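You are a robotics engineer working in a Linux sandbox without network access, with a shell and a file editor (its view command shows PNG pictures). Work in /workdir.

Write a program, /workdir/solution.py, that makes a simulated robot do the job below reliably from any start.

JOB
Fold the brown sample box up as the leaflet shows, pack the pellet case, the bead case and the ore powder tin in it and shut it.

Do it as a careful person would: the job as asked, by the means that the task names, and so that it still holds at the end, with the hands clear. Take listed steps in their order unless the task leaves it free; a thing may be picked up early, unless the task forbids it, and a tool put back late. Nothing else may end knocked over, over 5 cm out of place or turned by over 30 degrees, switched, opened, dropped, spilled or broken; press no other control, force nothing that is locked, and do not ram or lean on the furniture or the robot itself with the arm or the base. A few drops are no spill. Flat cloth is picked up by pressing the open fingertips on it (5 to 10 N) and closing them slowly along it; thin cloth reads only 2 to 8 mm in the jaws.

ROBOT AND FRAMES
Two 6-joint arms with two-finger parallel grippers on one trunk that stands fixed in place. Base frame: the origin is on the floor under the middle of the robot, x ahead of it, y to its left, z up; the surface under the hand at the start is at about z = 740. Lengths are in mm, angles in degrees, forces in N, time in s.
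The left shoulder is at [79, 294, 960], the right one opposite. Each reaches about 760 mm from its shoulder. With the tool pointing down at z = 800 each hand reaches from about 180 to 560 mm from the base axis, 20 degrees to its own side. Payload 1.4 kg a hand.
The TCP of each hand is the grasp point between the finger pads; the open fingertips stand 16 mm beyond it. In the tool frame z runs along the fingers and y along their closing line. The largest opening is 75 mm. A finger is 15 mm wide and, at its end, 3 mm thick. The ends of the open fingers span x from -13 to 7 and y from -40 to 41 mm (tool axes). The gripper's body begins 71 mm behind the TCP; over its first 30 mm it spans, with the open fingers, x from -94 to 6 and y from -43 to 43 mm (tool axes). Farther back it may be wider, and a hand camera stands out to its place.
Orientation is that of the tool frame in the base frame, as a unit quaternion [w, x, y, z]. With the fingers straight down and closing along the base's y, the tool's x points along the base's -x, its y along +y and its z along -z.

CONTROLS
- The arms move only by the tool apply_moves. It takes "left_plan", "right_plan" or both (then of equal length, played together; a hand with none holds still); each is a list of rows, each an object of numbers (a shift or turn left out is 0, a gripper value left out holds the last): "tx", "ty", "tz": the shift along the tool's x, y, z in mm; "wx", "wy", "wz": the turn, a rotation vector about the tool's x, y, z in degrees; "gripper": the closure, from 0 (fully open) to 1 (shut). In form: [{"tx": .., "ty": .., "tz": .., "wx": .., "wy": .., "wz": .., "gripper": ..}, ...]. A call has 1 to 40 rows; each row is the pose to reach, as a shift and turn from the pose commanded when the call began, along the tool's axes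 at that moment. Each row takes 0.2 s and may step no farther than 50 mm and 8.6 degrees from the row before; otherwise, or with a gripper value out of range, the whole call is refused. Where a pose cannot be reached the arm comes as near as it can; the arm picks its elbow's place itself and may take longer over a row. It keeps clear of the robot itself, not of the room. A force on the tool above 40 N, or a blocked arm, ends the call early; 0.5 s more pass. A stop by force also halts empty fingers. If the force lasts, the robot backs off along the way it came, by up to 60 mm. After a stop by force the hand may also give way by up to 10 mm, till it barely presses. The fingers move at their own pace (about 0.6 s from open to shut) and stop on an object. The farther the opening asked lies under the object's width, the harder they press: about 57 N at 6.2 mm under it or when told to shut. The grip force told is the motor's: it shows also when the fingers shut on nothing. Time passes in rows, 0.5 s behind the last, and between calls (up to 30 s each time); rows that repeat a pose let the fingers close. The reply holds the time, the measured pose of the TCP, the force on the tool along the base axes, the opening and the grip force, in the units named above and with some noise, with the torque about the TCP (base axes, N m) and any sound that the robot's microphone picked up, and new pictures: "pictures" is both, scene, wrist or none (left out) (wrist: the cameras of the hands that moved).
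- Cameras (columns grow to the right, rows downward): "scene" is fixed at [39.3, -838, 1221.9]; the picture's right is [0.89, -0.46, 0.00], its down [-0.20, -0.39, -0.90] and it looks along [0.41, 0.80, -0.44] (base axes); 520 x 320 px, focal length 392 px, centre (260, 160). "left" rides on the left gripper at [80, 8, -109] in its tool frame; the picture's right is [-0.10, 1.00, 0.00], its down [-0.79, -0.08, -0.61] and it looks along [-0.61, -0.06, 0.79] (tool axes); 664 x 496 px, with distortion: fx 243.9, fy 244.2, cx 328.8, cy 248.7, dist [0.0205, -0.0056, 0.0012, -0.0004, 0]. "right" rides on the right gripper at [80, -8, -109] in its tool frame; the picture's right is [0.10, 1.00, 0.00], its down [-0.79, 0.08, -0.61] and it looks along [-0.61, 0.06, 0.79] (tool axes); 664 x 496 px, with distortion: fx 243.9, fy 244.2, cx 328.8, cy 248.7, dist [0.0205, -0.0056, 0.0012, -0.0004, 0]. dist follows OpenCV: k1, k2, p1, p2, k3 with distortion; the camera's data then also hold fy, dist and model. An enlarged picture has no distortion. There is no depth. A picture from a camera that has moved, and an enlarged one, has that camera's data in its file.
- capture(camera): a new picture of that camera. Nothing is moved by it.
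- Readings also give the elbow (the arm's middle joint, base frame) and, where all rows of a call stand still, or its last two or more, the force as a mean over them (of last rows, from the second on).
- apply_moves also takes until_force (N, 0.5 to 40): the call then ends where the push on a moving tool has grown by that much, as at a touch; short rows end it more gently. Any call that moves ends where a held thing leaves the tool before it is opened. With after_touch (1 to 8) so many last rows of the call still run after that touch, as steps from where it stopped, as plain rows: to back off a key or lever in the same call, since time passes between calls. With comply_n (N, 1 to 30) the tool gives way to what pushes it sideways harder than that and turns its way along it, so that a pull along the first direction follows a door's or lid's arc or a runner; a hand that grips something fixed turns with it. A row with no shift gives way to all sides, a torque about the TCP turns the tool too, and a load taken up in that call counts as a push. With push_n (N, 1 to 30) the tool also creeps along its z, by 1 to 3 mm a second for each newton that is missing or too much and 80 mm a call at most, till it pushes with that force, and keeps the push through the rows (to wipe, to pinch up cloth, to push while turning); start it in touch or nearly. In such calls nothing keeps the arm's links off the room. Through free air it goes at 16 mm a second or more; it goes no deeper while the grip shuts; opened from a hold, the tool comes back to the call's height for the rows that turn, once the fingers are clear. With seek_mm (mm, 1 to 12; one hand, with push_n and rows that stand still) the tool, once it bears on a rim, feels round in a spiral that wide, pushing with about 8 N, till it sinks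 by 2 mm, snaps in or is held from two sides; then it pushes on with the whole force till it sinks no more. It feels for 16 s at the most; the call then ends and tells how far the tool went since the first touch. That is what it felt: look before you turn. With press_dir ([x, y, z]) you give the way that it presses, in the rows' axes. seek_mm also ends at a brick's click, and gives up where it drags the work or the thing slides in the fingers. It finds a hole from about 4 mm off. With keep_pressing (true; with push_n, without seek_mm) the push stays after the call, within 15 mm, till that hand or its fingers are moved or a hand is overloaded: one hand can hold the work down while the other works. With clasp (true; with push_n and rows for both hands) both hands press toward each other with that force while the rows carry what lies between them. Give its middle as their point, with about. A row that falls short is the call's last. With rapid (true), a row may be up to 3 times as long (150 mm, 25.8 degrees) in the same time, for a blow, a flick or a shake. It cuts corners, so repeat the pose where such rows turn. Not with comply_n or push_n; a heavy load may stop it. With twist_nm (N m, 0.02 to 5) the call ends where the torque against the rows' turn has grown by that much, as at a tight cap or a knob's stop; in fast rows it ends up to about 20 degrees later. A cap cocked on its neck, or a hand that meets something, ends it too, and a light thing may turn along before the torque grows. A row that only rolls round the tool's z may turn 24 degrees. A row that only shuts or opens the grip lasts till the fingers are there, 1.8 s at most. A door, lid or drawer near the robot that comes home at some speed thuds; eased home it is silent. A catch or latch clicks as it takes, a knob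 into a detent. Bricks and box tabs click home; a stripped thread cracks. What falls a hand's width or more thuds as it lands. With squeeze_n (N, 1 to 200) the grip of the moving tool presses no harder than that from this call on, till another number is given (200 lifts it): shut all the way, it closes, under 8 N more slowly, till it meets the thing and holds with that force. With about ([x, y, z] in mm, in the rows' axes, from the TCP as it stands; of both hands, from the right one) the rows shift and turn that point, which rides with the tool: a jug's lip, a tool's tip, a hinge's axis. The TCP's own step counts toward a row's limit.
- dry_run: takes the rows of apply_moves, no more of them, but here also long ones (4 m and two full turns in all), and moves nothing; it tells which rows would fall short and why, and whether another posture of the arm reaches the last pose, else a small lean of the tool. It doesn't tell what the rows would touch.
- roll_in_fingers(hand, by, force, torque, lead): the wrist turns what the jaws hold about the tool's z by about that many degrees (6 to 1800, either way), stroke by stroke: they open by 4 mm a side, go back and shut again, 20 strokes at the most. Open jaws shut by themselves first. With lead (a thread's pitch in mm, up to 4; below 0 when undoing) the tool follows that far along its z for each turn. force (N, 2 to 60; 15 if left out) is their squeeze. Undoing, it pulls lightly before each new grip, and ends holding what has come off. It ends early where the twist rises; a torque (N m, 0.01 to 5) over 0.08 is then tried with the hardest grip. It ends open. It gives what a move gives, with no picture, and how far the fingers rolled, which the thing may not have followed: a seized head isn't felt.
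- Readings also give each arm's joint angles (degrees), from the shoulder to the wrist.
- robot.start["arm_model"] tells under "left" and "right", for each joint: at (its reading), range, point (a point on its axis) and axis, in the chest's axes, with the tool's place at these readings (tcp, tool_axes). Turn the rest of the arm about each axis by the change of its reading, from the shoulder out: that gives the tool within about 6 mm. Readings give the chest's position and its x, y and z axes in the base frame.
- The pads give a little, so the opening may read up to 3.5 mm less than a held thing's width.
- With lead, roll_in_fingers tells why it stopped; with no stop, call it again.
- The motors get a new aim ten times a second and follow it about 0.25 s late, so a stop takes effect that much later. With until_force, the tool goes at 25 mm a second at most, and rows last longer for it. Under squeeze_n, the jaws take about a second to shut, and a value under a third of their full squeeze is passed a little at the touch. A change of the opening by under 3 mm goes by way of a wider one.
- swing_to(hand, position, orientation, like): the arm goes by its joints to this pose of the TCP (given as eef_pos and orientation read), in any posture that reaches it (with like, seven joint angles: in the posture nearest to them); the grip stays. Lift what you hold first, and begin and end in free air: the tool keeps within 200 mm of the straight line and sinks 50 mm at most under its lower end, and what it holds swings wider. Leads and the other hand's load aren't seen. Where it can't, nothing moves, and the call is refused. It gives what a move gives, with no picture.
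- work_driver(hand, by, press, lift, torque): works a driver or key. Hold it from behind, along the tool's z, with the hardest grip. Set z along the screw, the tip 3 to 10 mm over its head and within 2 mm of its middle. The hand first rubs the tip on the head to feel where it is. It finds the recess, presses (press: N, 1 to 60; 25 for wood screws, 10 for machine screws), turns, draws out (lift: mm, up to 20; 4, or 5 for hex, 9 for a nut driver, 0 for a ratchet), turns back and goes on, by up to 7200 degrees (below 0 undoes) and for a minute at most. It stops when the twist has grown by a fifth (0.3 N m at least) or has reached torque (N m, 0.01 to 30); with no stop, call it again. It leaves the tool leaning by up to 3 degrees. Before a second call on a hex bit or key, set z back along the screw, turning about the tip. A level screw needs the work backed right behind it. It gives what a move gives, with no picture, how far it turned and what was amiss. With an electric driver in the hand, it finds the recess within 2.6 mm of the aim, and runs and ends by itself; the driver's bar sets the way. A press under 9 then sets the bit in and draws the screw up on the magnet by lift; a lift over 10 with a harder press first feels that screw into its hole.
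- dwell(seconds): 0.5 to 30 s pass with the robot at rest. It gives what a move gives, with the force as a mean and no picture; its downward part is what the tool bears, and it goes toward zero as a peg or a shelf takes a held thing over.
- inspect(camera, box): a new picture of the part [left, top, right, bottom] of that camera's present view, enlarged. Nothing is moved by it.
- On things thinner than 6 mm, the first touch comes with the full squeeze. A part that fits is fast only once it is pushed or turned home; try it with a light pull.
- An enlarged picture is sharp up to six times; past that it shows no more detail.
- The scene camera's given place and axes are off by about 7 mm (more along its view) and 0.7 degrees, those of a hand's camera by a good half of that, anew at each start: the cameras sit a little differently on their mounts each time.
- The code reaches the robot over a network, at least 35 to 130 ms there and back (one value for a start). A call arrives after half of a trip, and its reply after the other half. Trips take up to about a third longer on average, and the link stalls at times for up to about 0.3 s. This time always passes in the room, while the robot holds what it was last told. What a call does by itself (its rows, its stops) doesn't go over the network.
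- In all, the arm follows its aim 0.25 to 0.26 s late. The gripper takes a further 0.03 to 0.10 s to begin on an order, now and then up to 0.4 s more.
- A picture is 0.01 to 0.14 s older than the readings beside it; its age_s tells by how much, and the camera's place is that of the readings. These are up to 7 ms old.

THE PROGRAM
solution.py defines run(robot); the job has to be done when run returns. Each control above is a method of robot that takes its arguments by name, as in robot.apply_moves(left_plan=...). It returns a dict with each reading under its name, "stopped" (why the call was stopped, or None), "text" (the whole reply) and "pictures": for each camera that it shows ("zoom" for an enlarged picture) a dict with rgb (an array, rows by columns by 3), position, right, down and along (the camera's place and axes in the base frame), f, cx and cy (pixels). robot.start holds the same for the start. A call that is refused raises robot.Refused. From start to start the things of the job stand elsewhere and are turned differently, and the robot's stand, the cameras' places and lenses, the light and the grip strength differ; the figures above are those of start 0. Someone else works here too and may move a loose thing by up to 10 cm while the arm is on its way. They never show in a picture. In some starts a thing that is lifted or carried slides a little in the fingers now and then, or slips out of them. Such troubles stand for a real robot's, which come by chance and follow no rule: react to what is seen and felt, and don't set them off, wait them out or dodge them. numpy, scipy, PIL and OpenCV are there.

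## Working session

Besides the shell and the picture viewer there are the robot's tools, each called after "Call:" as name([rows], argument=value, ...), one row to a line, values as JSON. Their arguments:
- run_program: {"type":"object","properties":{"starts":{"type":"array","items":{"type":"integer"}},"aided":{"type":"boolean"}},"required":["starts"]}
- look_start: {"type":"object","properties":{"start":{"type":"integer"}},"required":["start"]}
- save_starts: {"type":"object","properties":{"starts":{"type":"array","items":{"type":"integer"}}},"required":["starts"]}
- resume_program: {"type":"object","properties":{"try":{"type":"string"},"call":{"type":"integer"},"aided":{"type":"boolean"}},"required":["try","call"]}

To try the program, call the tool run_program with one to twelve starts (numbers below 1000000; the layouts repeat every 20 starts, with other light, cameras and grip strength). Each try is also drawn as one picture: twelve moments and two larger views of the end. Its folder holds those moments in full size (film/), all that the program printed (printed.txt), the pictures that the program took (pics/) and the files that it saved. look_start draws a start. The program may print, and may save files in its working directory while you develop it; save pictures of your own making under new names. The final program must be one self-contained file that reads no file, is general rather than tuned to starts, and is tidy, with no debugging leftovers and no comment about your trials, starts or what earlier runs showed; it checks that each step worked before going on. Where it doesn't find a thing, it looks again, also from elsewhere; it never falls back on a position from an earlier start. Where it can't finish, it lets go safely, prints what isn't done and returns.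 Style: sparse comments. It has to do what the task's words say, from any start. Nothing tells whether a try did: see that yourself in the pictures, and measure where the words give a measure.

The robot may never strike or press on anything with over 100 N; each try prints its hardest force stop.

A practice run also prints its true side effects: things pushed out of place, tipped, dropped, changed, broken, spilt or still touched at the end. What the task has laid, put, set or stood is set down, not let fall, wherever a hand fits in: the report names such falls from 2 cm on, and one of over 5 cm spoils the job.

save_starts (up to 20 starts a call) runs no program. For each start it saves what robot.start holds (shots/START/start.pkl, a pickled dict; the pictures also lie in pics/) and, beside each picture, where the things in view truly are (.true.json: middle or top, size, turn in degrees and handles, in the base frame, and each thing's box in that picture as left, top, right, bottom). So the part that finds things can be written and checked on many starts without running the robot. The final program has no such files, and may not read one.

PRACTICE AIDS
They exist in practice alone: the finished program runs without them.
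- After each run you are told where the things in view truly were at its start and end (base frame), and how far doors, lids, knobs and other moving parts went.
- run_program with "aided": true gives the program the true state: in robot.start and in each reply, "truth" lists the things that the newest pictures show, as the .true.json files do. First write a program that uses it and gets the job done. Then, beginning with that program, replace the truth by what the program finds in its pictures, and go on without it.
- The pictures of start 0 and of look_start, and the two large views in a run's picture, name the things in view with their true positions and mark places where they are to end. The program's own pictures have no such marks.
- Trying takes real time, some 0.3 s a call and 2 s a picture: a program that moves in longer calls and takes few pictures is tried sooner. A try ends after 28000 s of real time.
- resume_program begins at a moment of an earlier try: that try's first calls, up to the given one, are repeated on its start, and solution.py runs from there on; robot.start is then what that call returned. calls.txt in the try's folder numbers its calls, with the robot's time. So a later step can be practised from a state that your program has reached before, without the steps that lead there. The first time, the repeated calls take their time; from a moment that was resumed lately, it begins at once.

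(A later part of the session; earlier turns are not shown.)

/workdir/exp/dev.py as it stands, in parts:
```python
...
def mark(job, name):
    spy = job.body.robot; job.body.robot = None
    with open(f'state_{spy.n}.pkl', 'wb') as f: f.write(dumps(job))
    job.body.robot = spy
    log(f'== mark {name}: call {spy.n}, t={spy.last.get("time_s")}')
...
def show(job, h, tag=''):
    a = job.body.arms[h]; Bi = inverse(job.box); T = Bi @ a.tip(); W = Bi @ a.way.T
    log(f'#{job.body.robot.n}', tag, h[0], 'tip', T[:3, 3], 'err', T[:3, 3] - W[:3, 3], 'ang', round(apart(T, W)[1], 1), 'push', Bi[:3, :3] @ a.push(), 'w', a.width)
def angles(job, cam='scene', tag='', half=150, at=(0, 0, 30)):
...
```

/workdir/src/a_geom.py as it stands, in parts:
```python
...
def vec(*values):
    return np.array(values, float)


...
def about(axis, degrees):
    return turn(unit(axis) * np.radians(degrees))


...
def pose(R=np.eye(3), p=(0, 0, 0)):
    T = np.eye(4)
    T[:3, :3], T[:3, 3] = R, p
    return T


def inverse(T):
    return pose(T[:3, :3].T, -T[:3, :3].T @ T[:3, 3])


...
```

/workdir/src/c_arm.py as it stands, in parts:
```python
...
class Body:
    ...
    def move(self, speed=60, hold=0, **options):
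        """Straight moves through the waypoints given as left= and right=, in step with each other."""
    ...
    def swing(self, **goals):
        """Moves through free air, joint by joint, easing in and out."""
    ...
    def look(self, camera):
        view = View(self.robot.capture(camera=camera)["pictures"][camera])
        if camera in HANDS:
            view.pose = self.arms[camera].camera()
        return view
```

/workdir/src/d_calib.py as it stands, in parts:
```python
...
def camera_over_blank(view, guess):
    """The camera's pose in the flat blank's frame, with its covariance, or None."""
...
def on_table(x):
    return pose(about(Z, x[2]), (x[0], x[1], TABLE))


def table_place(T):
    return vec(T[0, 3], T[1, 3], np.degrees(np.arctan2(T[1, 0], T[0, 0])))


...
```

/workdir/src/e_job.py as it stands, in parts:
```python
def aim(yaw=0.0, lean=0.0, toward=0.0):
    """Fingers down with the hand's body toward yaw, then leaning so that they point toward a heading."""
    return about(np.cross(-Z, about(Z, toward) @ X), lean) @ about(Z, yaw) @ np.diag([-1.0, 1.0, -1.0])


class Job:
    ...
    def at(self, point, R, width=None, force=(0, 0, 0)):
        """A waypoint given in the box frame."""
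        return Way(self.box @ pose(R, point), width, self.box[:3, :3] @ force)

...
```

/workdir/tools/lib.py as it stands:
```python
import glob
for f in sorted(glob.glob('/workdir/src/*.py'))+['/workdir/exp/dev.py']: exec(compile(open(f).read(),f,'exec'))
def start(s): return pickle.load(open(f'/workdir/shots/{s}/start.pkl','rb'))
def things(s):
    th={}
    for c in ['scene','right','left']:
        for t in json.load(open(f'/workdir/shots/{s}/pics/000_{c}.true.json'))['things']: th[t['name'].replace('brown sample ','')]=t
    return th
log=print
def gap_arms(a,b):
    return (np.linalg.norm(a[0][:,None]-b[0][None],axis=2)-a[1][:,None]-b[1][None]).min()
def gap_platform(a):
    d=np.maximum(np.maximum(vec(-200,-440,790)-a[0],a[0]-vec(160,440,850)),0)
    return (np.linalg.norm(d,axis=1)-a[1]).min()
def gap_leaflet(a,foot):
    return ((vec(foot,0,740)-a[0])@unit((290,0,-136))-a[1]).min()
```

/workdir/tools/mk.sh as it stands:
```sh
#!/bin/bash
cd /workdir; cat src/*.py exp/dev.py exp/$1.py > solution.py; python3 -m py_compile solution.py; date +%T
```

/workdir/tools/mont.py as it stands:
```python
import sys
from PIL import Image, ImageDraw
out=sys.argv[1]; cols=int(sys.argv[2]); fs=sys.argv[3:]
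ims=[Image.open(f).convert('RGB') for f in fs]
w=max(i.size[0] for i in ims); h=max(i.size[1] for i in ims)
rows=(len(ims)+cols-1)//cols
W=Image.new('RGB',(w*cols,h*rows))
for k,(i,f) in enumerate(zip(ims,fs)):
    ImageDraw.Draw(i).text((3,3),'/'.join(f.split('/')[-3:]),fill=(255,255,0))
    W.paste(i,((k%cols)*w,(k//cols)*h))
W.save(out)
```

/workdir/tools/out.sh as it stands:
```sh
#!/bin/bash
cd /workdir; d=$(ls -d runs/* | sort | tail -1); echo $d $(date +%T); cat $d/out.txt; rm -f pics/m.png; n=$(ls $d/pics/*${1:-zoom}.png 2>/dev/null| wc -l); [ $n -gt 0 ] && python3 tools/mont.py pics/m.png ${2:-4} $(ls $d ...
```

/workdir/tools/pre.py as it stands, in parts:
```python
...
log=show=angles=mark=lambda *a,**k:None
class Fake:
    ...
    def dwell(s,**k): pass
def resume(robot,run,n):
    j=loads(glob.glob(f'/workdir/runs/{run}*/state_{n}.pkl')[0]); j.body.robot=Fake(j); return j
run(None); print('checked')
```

Call:
resume_program(try="005_start0", call=15, aided=true)

```text
start 0: the program ran to its end; ended at 99 s after 27 calls; force stops 0; side effects: sample box is still touched; picture: runs/011_start0/film.png
truly, at the start (base frame, mm): brown sample box middle [387.0, -86.0, 741.0], turned -175.0 degrees; pellet case middle [370.0, 231.0, 749.0], turned 29.0 degrees; brown sample box inside top [387.0, -88.0, 743.0], turned -175.0 degrees; bead case middle [542.0, 243.0, 749.0], turned -145.0 degrees; ore powder tin middle [607.0, 152.0, 749.0], turned -128.0 degrees; brown sample box inner wall middle [371.0, 88.0, 741.0], turned to -0.0 degrees (shut 90.0, open 0.0); brown sample box right side middle [277.0, -96.0, 741.0], turned to -0.0 degrees (shut 90.0, open 0.0); brown sample box right front ear middle [266.0, 18.0, 741.0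], turned to -0.0 degrees (shut 90.0, open 0.0); brown sample box wall top middle [374.0, 59.0, 741.0], turned to -0.0 degrees (shut 90.0, open 0.0); brown sample box front wall middle [376.0, 29.0, 741.0], turned to -0.0 degrees (shut 90.0, open 0.0); brown sample box right back ear middle [288.0, -211.0, 741.0], turned to 0.0 degrees (shut 90.0, open 0.0); brown sample box left front ear middle [486.0, 39.0, 741.0], turned to -0.0 degrees (shut 90.0, open 0.0); brown sample box back wall middle [398.0, -201.0, 741.0], turned to -0.0 degrees (shut 90.0, open 0.0); brown sample box left side middle [497.0, -76.0, 741.0], turned to -0.0 degrees (shut 90.0, open 0.0); brown sample box right lid wing middle [308.0, -324.0, 741.0], turned to 0.0 degrees (shut 90.0, open 0.0); brown sample box left back ear middle [508.0, -190.0, 741.0], turned to 0.0 degrees (shut 90.0, open 0.0)
truly, at the end (base frame, mm): brown sample box middle [387.0, -86.0, 741.0], turned -175.0 degrees; brown sample box inside top [387.0, -88.0, 743.0], turned -175.0 degrees; bead case middle [542.0, 243.0, 749.0], turned -145.0 degrees; ore powder tin middle [607.0, 152.0, 749.0], turned -128.0 degrees; brown sample box front wall middle [376.0, 29.0, 742.0], turned to 0.0 degrees (shut 90.0, open 0.0); brown sample box right side middle [277.0, -96.0, 742.0], turned to 1.2 degrees (shut 90.0, open 0.0); brown sample box wall top middle [374.0, 59.0, 742.0], turned to -0.0 degrees (shut 90.0, open 0.0); brown sample box right back ear middle [288.0, -211.0, 742.0], turned to 0.0 degrees (shut 90.0, open 0.0); brown sample box inner wall middle [371.0, 88.0, 742.0], turned to -0.0 degrees (shut 90.0, open 0.0); brown sample box right front ear middle [267.0, 18.0, 742.0], turned to 0.0 degrees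 (shut 90.0, open 0.0); brown sample box left front ear middle [487.0, 39.0, 742.0], turned to 0.0 degrees (shut 90.0, open 0.0); brown sample box left side middle [497.0, -76.0, 741.0], turned to 0.0 degrees (shut 90.0, open 0.0); brown sample box back wall middle [398.0, -201.0, 741.0], turned to 0.0 degrees (shut 90.0, open 0.0); brown sample box left back ear middle [508.0, -190.0, 742.0], turned to 0.0 degrees (shut 90.0, open 0.0); brown sample box right lid wing middle [309.0, -324.0, 742.0], turned to 0.0 degrees (shut 90.0, open 0.0); brown sample box lid middle [408.0, -311.0, 742.0], turned to -0.0 degrees (shut 90.0, open 0.0)
truly, parts that move: brown sample box inner wall turns from 90 (shut) to 0 (open) degrees: -0 at the start, -0 to -0 on the way, -0 at the end; brown sample box right side turns from 90 (shut) to 0 (open) degrees: -0 at the start, -0 to 1.3 on the way, 1.2 at the end; brown sample box right front ear turns from 90 (shut) to 0 (open) degrees: -0 at the start, -0 to -0 on the way, 0 at the end; brown sample box wall top turns from 90 (shut) to 0 (open) degrees: -0 at the start, -0 to -0 on the way, -0 at the end; brown sample box front wall turns from 90 (shut) to 0 (open) degrees: -0 at the start, -0 to -0 on the way, 0 at the end; brown sample box right back ear turns from 90 (shut) to 0 (open) degrees: 0 at the start, 0 to 0 on the way, 0 at the end; brown sample box left front ear turns from 90 (shut) to 0 (open) degrees: -0 at the start, -0 to -0 on the way, 0 at the end; brown sample box back wall turns from 90 (shut) to 0 (open) degrees: -0 at the start, -0 to -0 on the way, 0 at the end
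```

```bash
/workdir/tools/out.sh
```

```text
runs/011_start0 00:45:51
#18  l tip [-1.1 55.6  0.7] err [-1.1  5.6 -2.3] ang 1.2 push [ -0.1  -1.7 -20.7] w 0.0
#18  r tip [-149.2  -30.4    6.4] err [-1.2 -0.4 -1.6] ang 0.4 push [-0.5  1.  -3.3] w 0.0
#19  r tip [-151.5  -31.6    1. ] err [-3.5 -1.6  0. ] ang 0.6 push [-0.5  1.3 -5.2] w 0.0
#20  r tip [-149.   -31.6    1.3] err [-8.  -1.6  0.3] ang 2.0 push [ 1.7  0.1 -1.8] w 0.0
#21  r tip [-143.5  -30.9    1. ] err [-2.5 -0.9  0. ] ang 1.0 push [ 4.1  0.3 -1.5] w 0.0
   #22  t 42.0 box [387.0, -86.0, 741.0] -175.0 0 
#23 10 r tip [-112.1  -20.8   16. ] err [28.   9.2  6.7] ang 5.7 push [ 1.2 -0.6  1. ] w 0.0
   #24  t 43.3 box [387.0, -86.0, 741.0] -175.0 0 Rs=1
#25 20 r tip [-104.8  -19.3   23.8] err [32.9 10.7  5.5] ang 7.0 push [ 0.2 -1.6  3.6] w 0.0
   #26  t 44.7 box [387.0, -86.0, 741.0] -175.0 0 Rs=1
#27 35 r tip [-99.3 -19.8  36.6] err [31.9 10.2  5.9] ang 6.9 push [ 0.3 -1.6  3.3] w 0.0
   #28  t 46.4 box [387.0, -86.0, 741.0] -175.0 0 Rs=1
#29 50 r tip [-114.3  -28.9   34.2] err [ 7.5  1.1 -0.8] ang 1.4 push [ 0.1 -0.3  1.9] w 0.0
   #30  t 47.8 box [387.0, -86.0, 741.0] -175.0 0 Rs=1
#31 70 r tip [-97.4 -29.8  34.2] err [ 8.3  0.2 -0.8] ang 1.4 push [-0.  -0.2  0.8] w 0.0
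   #32  t 49.7 box [387.0, -86.0, 741.0] -175.0 0 Rs=1
#33 90 r tip [-78.5 -29.4  34.2] err [ 8.9  0.6 -0.8] ang 1.9 push [-0.2 -0.7  1.4] w 0.0
   #34  t 51.8 box [387.0, -86.0, 741.0] -175.0 0 Rs=1
   #36  t 53.6 box [387.0, -86.0, 741.0] -175.0 0 Rs=1
   #38  t 57.2 box [387.0, -86.0, 741.0] -175.0 0 Rs=1
   #40  t 67.9 box [387.0, -86.0, 741.0] -175.0 0 Rs=1
   #42  t 98.5 box [387.0, -86.0, 741.0] -175.0 0 Rs=1
== mark end: call 42, t=98.5
```

View /workdir/pics/m.png

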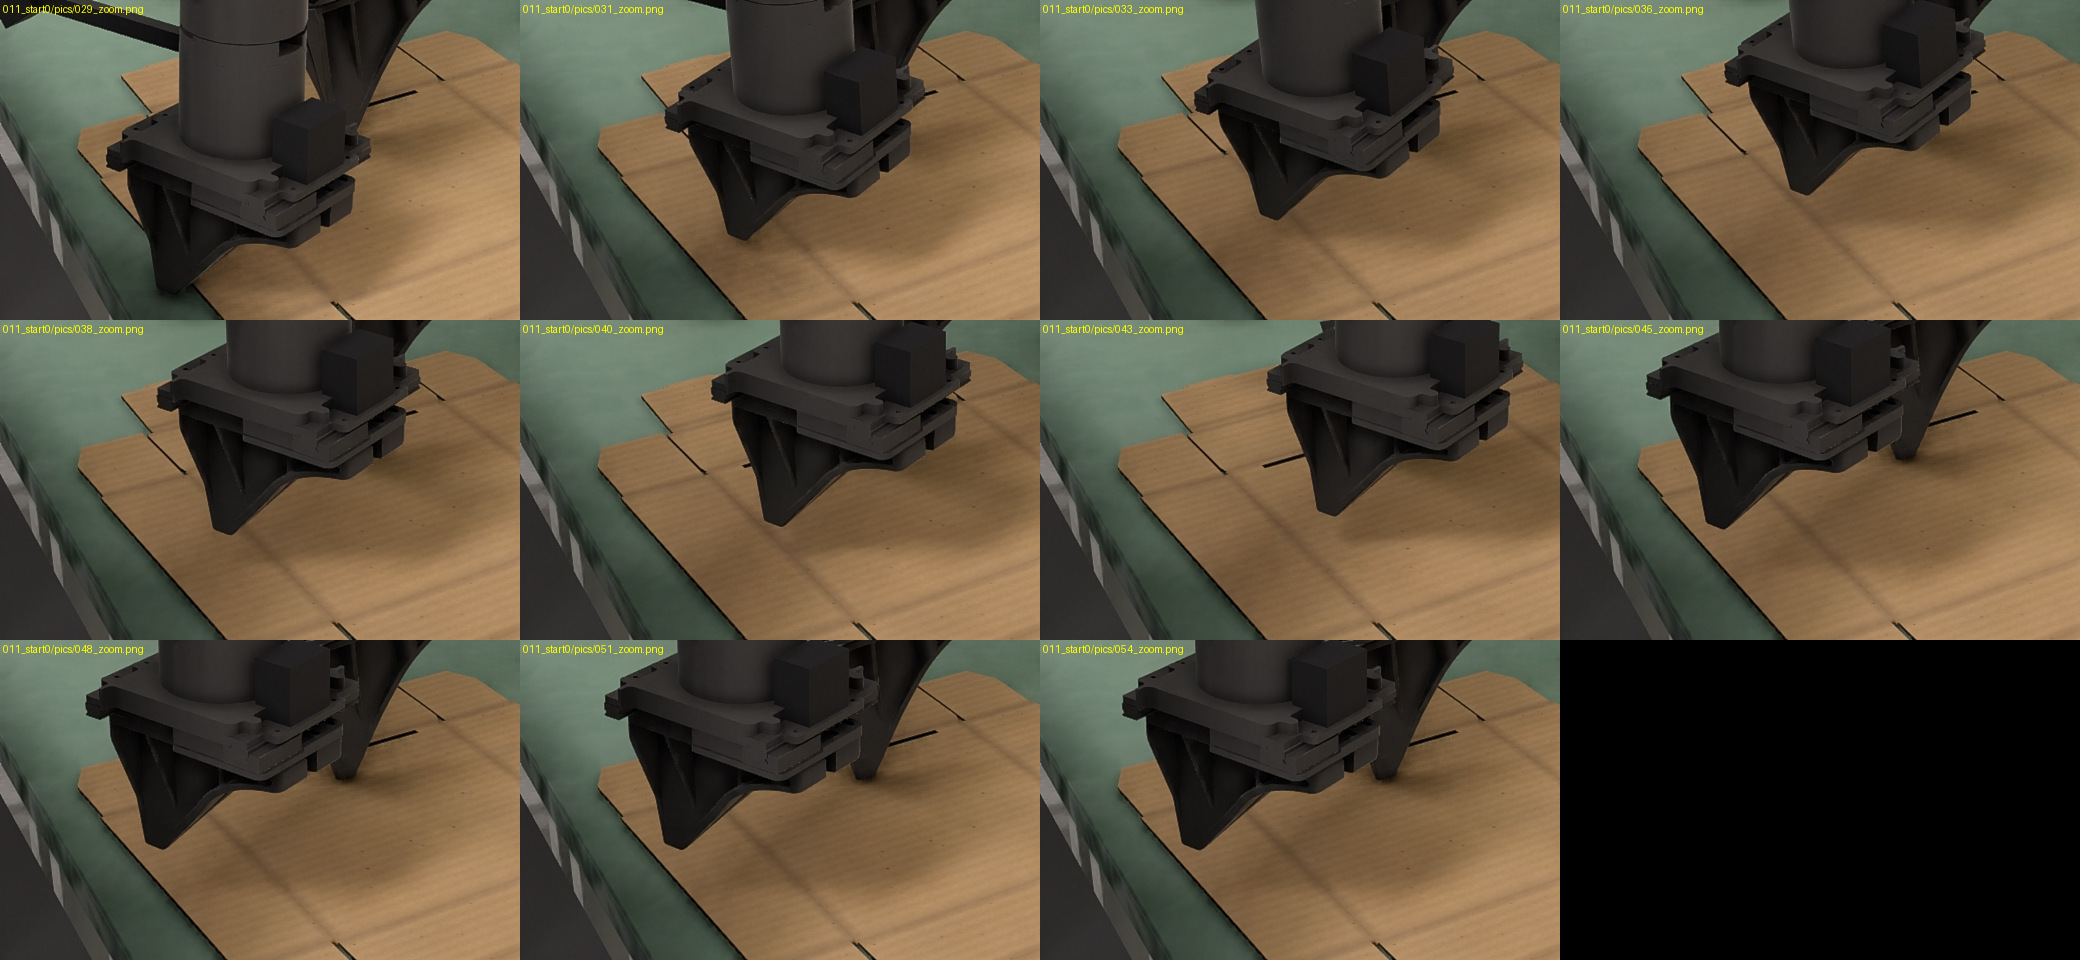

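```bash
cd /workdir; cat >> src/e_job.py <<'E'

    def relocate_flat(self, hand):
        view = self.body.look(hand)
        seen = camera_over_blank(view, inverse(self.box) @ view.pose)
        T = view.pose @ inverse(seen[0])
        self.box = on_table(table_place(T))
        log('box', table_place(T), T[2])
E
sed -i 's/^run(None)/Job.relocate_flat=lambda *a:None\nrun(None)/' tools/pre.py
cat > exp/e7.py <<'E'
def run(robot):
    j = resume(robot, '005', 15); b = j.body; at = j.at
    RL = aim(0, 25, -80); RR = aim(90, 18, 0); R0 = aim(10, 10, 20)
    b.swing(left=at((0, 50, 30), RL, 0), right=at((0, -200, 30), R0, 0))
    b.move(left=[at((0, 50, 3), RL), at((0, 50, 3), RL, force=(0, 0, -5)), at((25, 50, 3), RL, force=(2, 0, -5)), at((25, 50, 3), RL, force=(0, 0, -18))],
           right=[at((0, -200, 3), R0), at((0, -200, 3), R0, force=(0, 0, -5)), at((25, -200, 3), R0, force=(2, 0, -5)), at((25, -200, 3), R0), at((0, -200, 100), R0)], speed=30)
    j.box = j.box @ pose(p=(25, 0, 0)); j.relocate_flat('right')
    b.swing(right=at((-140, -120, 60), RR, 0))
    mark(j, 'dragged')
    b.move(right=[at((-143, -50, 12), RR), at((-143, -50, 5), RR)], speed=40); show(j, 'left'); show(j, 'right')
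    b.move(right=at((-143, -50, 1), RR), speed=10); show(j, 'right')
    b.move(right=at((-139, -50, 1), RR, force=(2, 0, 0)), speed=5); show(j, 'right')
    b.move(right=at((-138, -50, 1), RR, force=(4, 0, 0)), speed=2); show(j, 'right')
    for a in (3, 6, 10, 20, 35, 50, 70, 90):
        c, s = np.cos(np.radians(a)), np.sin(np.radians(a))
        f = 4 if a < 30 else 2
        b.move(right=at((-86 - 52 * c, -50, 52 * s if a < 40 else 35), RR, force=(f, 0, 0)), speed=5 if a < 15 else 15); show(j, 'right', a)
        if a in (10, 35, 90): angles(j, half=90, at=(-80, 0, 30))
    b.move(right=at((-140, -50, 50), RR)); angles(j, half=90, at=(-80, 0, 30))
    b.robot.dwell(seconds=20); angles(j, half=90, at=(-80, 0, 30))
    b.move(right=at((-110, -110, 90), RR), left=[at((0, 50, 3), RL), at((0, 70, 100), RL), at((0, 200, 100), RL)], speed=100)
    mark(j, 'near')
    # pinch on the far side
    R1 = aim(90, 0, 0)
    b.move(right=[at((0, -80, 80), R1), at((0, -80, 3), R1), at((0, -80, 3), R1, force=(0, 0, -5)), at((-60, -80, 3), R1, force=(-2, 0, -5)), at((-60, -80, 3), R1), at((-60, -80, 100), R1, 75)])
    j.box = j.box @ pose(p=(-60, 0, 0)); j.relocate_flat('right')
    def pinch(tilt, w, z=3, f=0, u=76):
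        R = aim(90, tilt, 0)
        return at(vec(u, 0, z) + about(Y, -tilt) @ X * w / 2, R, w, (0, 0, -f))
    b.move(right=[pinch(-2, 68, 20), pinch(-2, 68, 8)]); show(j, 'right')
    b.move(right=[pinch(-2, 68), pinch(-2, 68, f=10)], speed=15); show(j, 'right')
    b.move(right=[pinch(-2, 60, f=10)], hold=2); show(j, 'right'); angles(j, half=90, at=(80, 0, 30))
    for a in (10, 20, 35):
        e = vec(84.4 - 76 + 52 * np.cos(np.radians(a)), 52 * np.sin(np.radians(a)) - 2.5)
        b.move(right=pinch(np.degrees(np.arctan2(e[1], e[0])), np.linalg.norm(e) - 3, f=10), speed=15); show(j, 'right'); angles(j, half=90, at=(80, 0, 30))
    b.move(right=pinch(0, 8, f=10, u=79), speed=15); show(j, 'right'); angles(j, half=90, at=(80, 0, 30))
    b.move(right=pinch(0, 60, f=10, u=79), speed=30); show(j, 'right'); angles(j, half=90, at=(80, 0, 30))
    mark(j, 'far')
E
python3 tools/pre.py e7; tools/mk.sh e7
```

```text
checked
00:46:31
```

Call:
resume_program(try="005_start0", call=15, aided=true)

```text
start 0: the program ran to its end; ended at 118 s after 40 calls; force stops 0; side effects: sample box is still touched; sample box left side is still touched; picture: runs/012_start0/film.png
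truly, at the start (base frame, mm): brown sample box middle [387.0, -86.0, 741.0], turned -175.0 degrees; pellet case middle [370.0, 231.0, 749.0], turned 29.0 degrees; brown sample box inside top [387.0, -88.0, 743.0], turned -175.0 degrees; bead case middle [542.0, 243.0, 749.0], turned -145.0 degrees; ore powder tin middle [607.0, 152.0, 749.0], turned -128.0 degrees; brown sample box inner wall middle [371.0, 88.0, 741.0], turned to -0.0 degrees (shut 90.0, open 0.0); brown sample box right side middle [277.0, -96.0, 741.0], turned to -0.0 degrees (shut 90.0, open 0.0); brown sample box right front ear middle [266.0, 18.0, 741.0], turned to -0.0 degrees (shut 90.0, open 0.0); brown sample box wall top middle [374.0, 59.0, 741.0], turned to -0.0 degrees (shut 90.0, open 0.0); brown sample box front wall middle [376.0, 29.0, 741.0], turned to -0.0 degrees (shut 90.0, open 0.0); brown sample box right back ear middle [288.0, -211.0, 741.0], turned to 0.0 degrees (shut 90.0, open 0.0); brown sample box left front ear middle [486.0, 39.0, 741.0], turned to -0.0 degrees (shut 90.0, open 0.0); brown sample box back wall middle [398.0, -201.0, 741.0], turned to -0.0 degrees (shut 90.0, open 0.0); brown sample box left side middle [497.0, -76.0, 741.0], turned to -0.0 degrees (shut 90.0, open 0.0); brown sample box right lid wing middle [308.0, -324.0, 741.0], turned to 0.0 degrees (shut 90.0, open 0.0); brown sample box left back ear middle [508.0, -190.0, 741.0], turned to 0.0 degrees (shut 90.0, open 0.0)
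truly, at the end (base frame, mm): brown sample box middle [362.0, -89.0, 741.0], turned -175.0 degrees; pellet case middle [370.0, 231.0, 749.0], turned 29.0 degrees; brown sample box inside top [362.0, -90.0, 743.0], turned -175.0 degrees; bead case middle [542.0, 243.0, 749.0], turned -145.0 degrees; ore powder tin middle [607.0, 152.0, 749.0], turned -128.0 degrees; brown sample box left side middle [472.0, -80.0, 741.0], turned to 0.0 degrees (shut 90.0, open 0.0); brown sample box left front ear middle [463.0, 35.0, 742.0], turned to 0.1 degrees (shut 90.0, open 0.0); brown sample box left back ear middle [482.0, -194.0, 742.0], turned to 0.2 degrees (shut 90.0, open 0.0); brown sample box inner wall middle [348.0, 86.0, 742.0], turned to -0.0 degrees (shut 90.0, open 0.0); brown sample box wall top middle [350.0, 56.0, 742.0], turned to 0.0 degrees (shut 90.0, open 0.0); brown sample box front wall middle [353.0, 27.0, 742.0], turned to 0.0 degrees (shut 90.0, open 0.0); brown sample box back wall middle [371.0, -204.0, 741.0], turned to 0.0 degrees (shut 90.0, open 0.0); sample box leaflet middle [627.0, -130.0, 885.0], turned -90.0 degrees; brown sample box right front ear middle [242.0, 17.0, 742.0], turned to 0.0 degrees (shut 90.0, open 0.0); brown sample box right side middle [252.0, -98.0, 742.0], turned to 1.0 degrees (shut 90.0, open 0.0); brown sample box left lid wing middle [481.0, -309.0, 742.0], turned to 0.1 degrees (shut 90.0, open 0.0)
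truly, parts that move: brown sample box inner wall turns from 90 (shut) to 0 (open) degrees: -0 at the start, -0 to -0 on the way, -0 at the end; brown sample box right side turns from 90 (shut) to 0 (open) degrees: -0 at the start, -0 to 1.2 on the way, 1 at the end; brown sample box right front ear turns from 90 (shut) to 0 (open) degrees: -0 at the start, -0 to -0 on the way, 0 at the end; brown sample box wall top turns from 90 (shut) to 0 (open) degrees: -0 at the start, -0 to -0 on the way, 0 at the end; brown sample box front wall turns from 90 (shut) to 0 (open) degrees: -0 at the start, -0 to 0.1 on the way, 0 at the end; brown sample box right back ear turns from 90 (shut) to 0 (open) degrees: 0 at the start, 0 to 0.1 on the way, 0.1 at the end; brown sample box left front ear turns from 90 (shut) to 0 (open) degrees: -0 at the start, -0 to 0.1 on the way, 0.1 at the end; brown sample box back wall turns from 90 (shut) to 0 (open) degrees: -0 at the start, -0 to -0 on the way, 0 at the end
```

```bash
/workdir/tools/out.sh
```

```text
runs/012_start0 00:49:43
box [405.  -88.3   5.1] [  0.   -0.    1.  740.7]
== mark dragged: call 19, t=45.4
#20  l tip [-2.4 54.9  0.9] err [-13.3   3.1  -2.1] ang 3.0 push [  0.8   0.3 -17.7] w 0.0
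#20  r tip [-145.1  -51.5    4.4] err [-2.1 -1.5 -0.6] ang 0.2 push [ 1.  -0.5 -1.9] w 0.0
#21  r tip [-146.3  -53.1    1.8] err [-3.3 -3.1  0.8] ang 0.5 push [ 1.9 -0.6 -4. ] w 0.0
#22  r tip [-136.6  -48.9    2.1] err [2.4 1.1 1.1] ang 0.7 push [ 3.4 -0.6 -4.4] w 0.0
#23  r tip [-136.   -49.2    2.3] err [2.  0.8 1.3] ang 0.6 push [ 5.4 -0.6 -4.3] w 0.0
#24 3 r tip [-135.6  -48.9    4.2] err [2.3 1.1 1.5] ang 0.5 push [3.4 0.2 0.9] w 0.0
#25 6 r tip [-120.5  -39.2   13.8] err [17.2 10.8  8.4] ang 4.2 push [ 2.  -0.6 -1.3] w 0.0
#26 10 r tip [-117.1  -37.8   18.1] err [20.1 12.2  9. ] ang 5.0 push [ 1.  -0.7 -0.9] w 0.0
   #27  t 55.7 box [400.0, -86.0, 741.0] -175.0 0 Rs=1
#28 20 r tip [-112.2  -37.2   28.3] err [22.7 12.8 10.5] ang 5.4 push [ 0.4 -0.4 -0.6] w 0.0
#29 35 r tip [-115.9  -43.4   36. ] err [12.7  6.6  6.1] ang 3.3 push [-0.7 -0.1  0.4] w 0.0
   #30  t 58.7 box [400.0, -86.0, 741.0] -175.0 0 Rs=1
#31 50 r tip [-107.8  -45.    40.6] err [11.6  5.   5.6] ang 3.1 push [-1.   0.   1.3] w 0.0
#32 70 r tip [-93.6 -46.3  39.3] err [10.2  3.7  4.3] ang 2.5 push [ 1.1 -0.5 -3.2] w 0.0
#33 90 r tip [-73.8 -44.8  40.2] err [12.2  5.2  5.2] ang 2.8 push [ 1.  -0.5 -3.1] w 0.0
   #34  t 63.8 box [400.0, -86.0, 741.0] -175.0 0 Rs=1
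   #36  t 65.4 box [400.0, -86.0, 741.0] -175.0 0 Rs=1
   #38  t 86.0 box [400.0, -86.0, 741.0] -175.0 0 Rs=1
== mark near: call 39, t=90.3
box [369.  -91.6   4.1] [ -0.   -0.    1.  740.8]
#42  r tip [110.   -0.6   6.7] err [ 0.  -0.6 -0.1] ang 0.3 push [-0.5  0.1 -1.2] w 67.7
#43  r tip [107.6   0.1  -0.3] err [-2.4  0.1 -2.2] ang 0.4 push [ -0.2  -0.  -11.1] w 67.4
#44  r tip [105.2  -0.   -0.4] err [-0.8 -0.  -2.4] ang 0.7 push [ 0.1  0.6 -8.8] w 60.2
   #45  t 104.9 box [365.0, -90.0, 741.0] -176.0 0 Rs=1
#46  r tip [103.9   0.    4.8] err [-0.4  0.  -1.3] ang 0.6 push [-0.1  0.1 -7.5] w 57.6
   #47  t 106.7 box [365.0, -90.0, 741.0] -176.0 0 Rs=1 Ls=1
#48  r tip [102.1  -0.2   8.8] err [-1.1 -0.2 -1.5] ang 1.0 push [-0.2  0.2 -7. ] w 55.9
   #49  t 108.6 box [365.0, -89.0, 741.0] -176.0 0 Rs=1 Ls=1
#50  r tip [99.   0.1 15.1] err [-1.2  0.1 -0.8] ang 0.7 push [-1.2  0.1 -6.8] w 54.7
   #51  t 111.0 box [366.0, -89.0, 741.0] -176.0 0 Rs=1 Ls=1
#52  r tip [87.   1.9  1.8] err [ 4.   1.9 -1.2] ang 0.9 push [ -0.7  -0.2 -10.4] w 7.2
   #53  t 116.0 box [371.0, -88.0, 741.0] -176.0 0 Rs=1 Ls=1
#54  r tip [103.7   3.4   0.8] err [-5.3  3.4 -2.2] ang 1.2 push [  0.1  -0.7 -10.4] w 60.5
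   #55  t 117.6 box [362.0, -89.0, 741.0] -175.0 0 Rs=1
== mark far: call 55, t=117.6
```

View /workdir/pics/m.png

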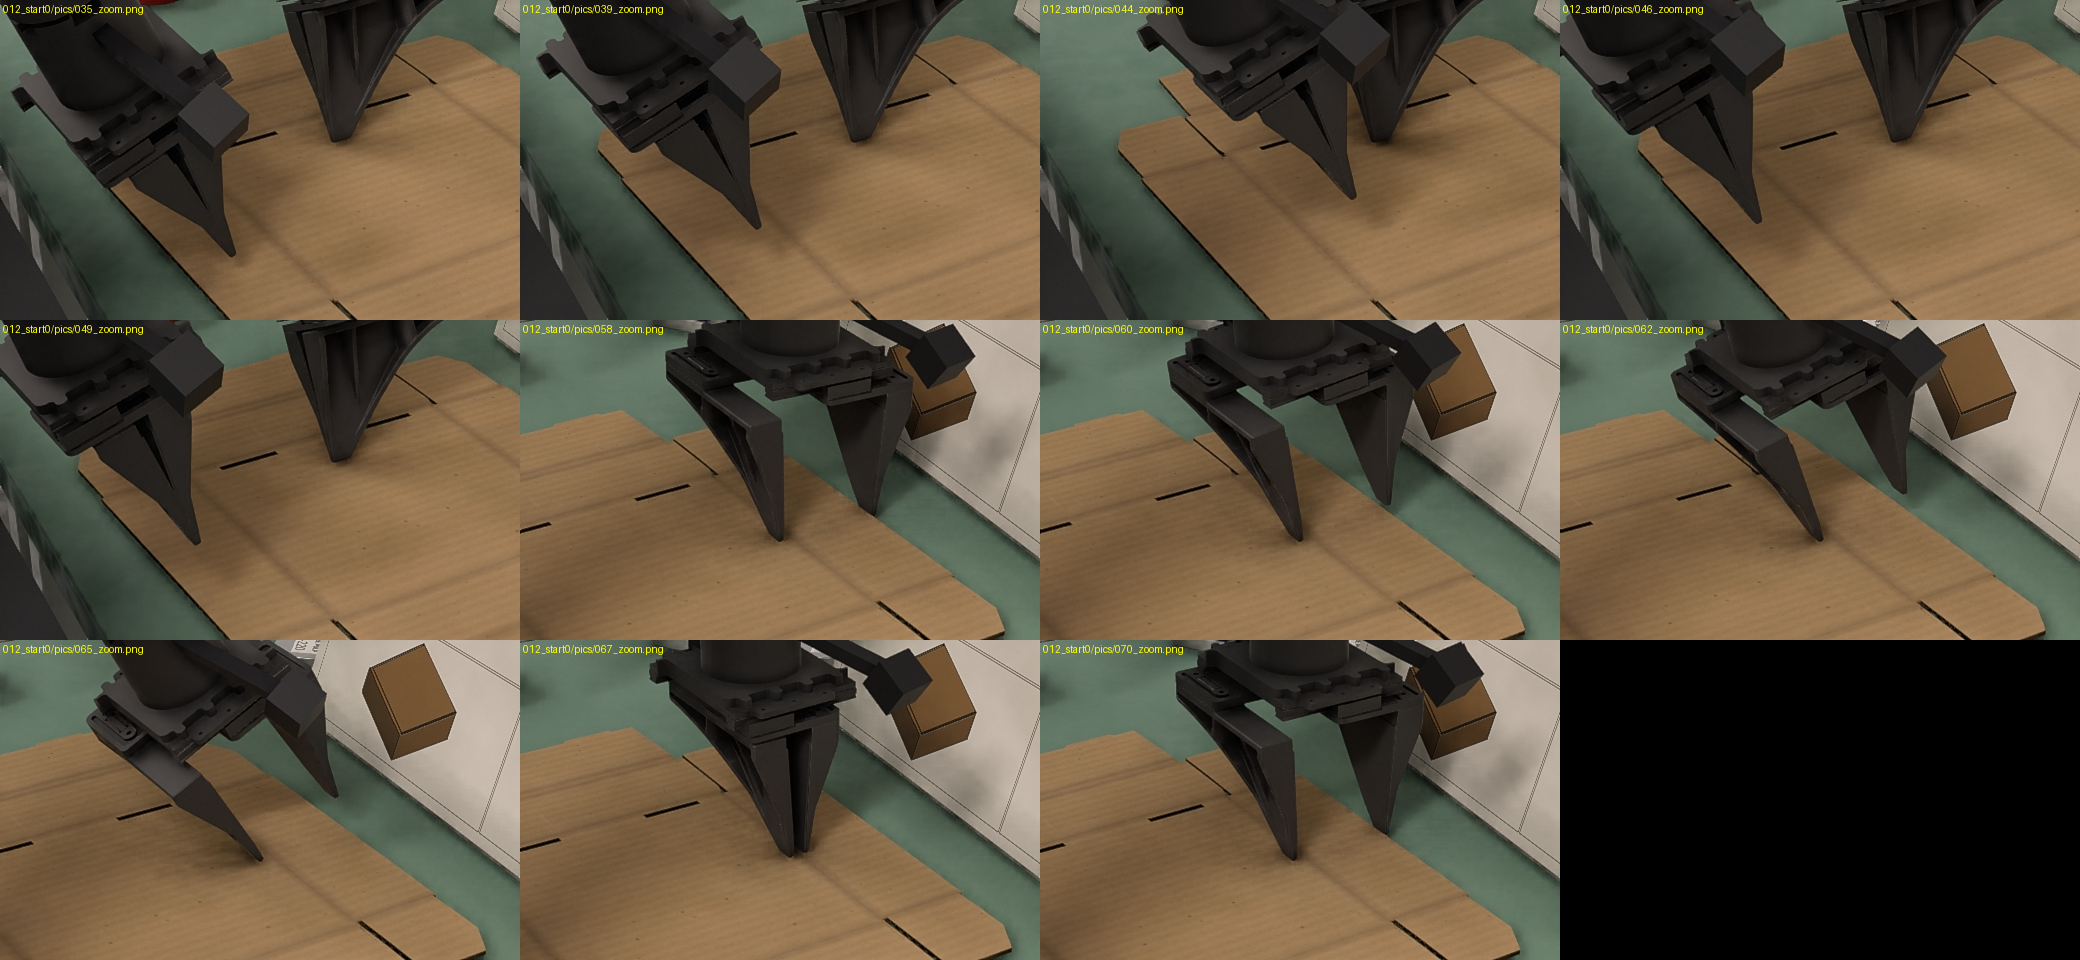

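```bash
cd /workdir; ls; wc -l src/*.py exp/*.py tools/*
```

```text
__pycache__
exp
pics
runs
shots
solution.py
src
start0
tools
  104 src/a_geom.py
   40 src/b_view.py
  200 src/c_arm.py
  170 src/d_calib.py
   40 src/e_job.py
   85 exp/base0.py
   67 exp/dev.py
   20 exp/e1.py
   40 exp/e2.py
   30 exp/e3.py
   23 exp/e4.py
   17 exp/e5.py
   34 exp/e6.py
   38 exp/e7.py
   16 tools/lib.py
    2 tools/mk.sh
   11 tools/mont.py
    2 tools/out.sh
   29 tools/pre.py
   18 tools/t1.py
   16 tools/t2.py
   79 tools/t3.py
   36 tools/t4.py
   29 tools/t5.py
   48 tools/t6.py
   20 tools/t7.py
    6 tools/t8.py
   19 tools/t9.py
 1239 total
```

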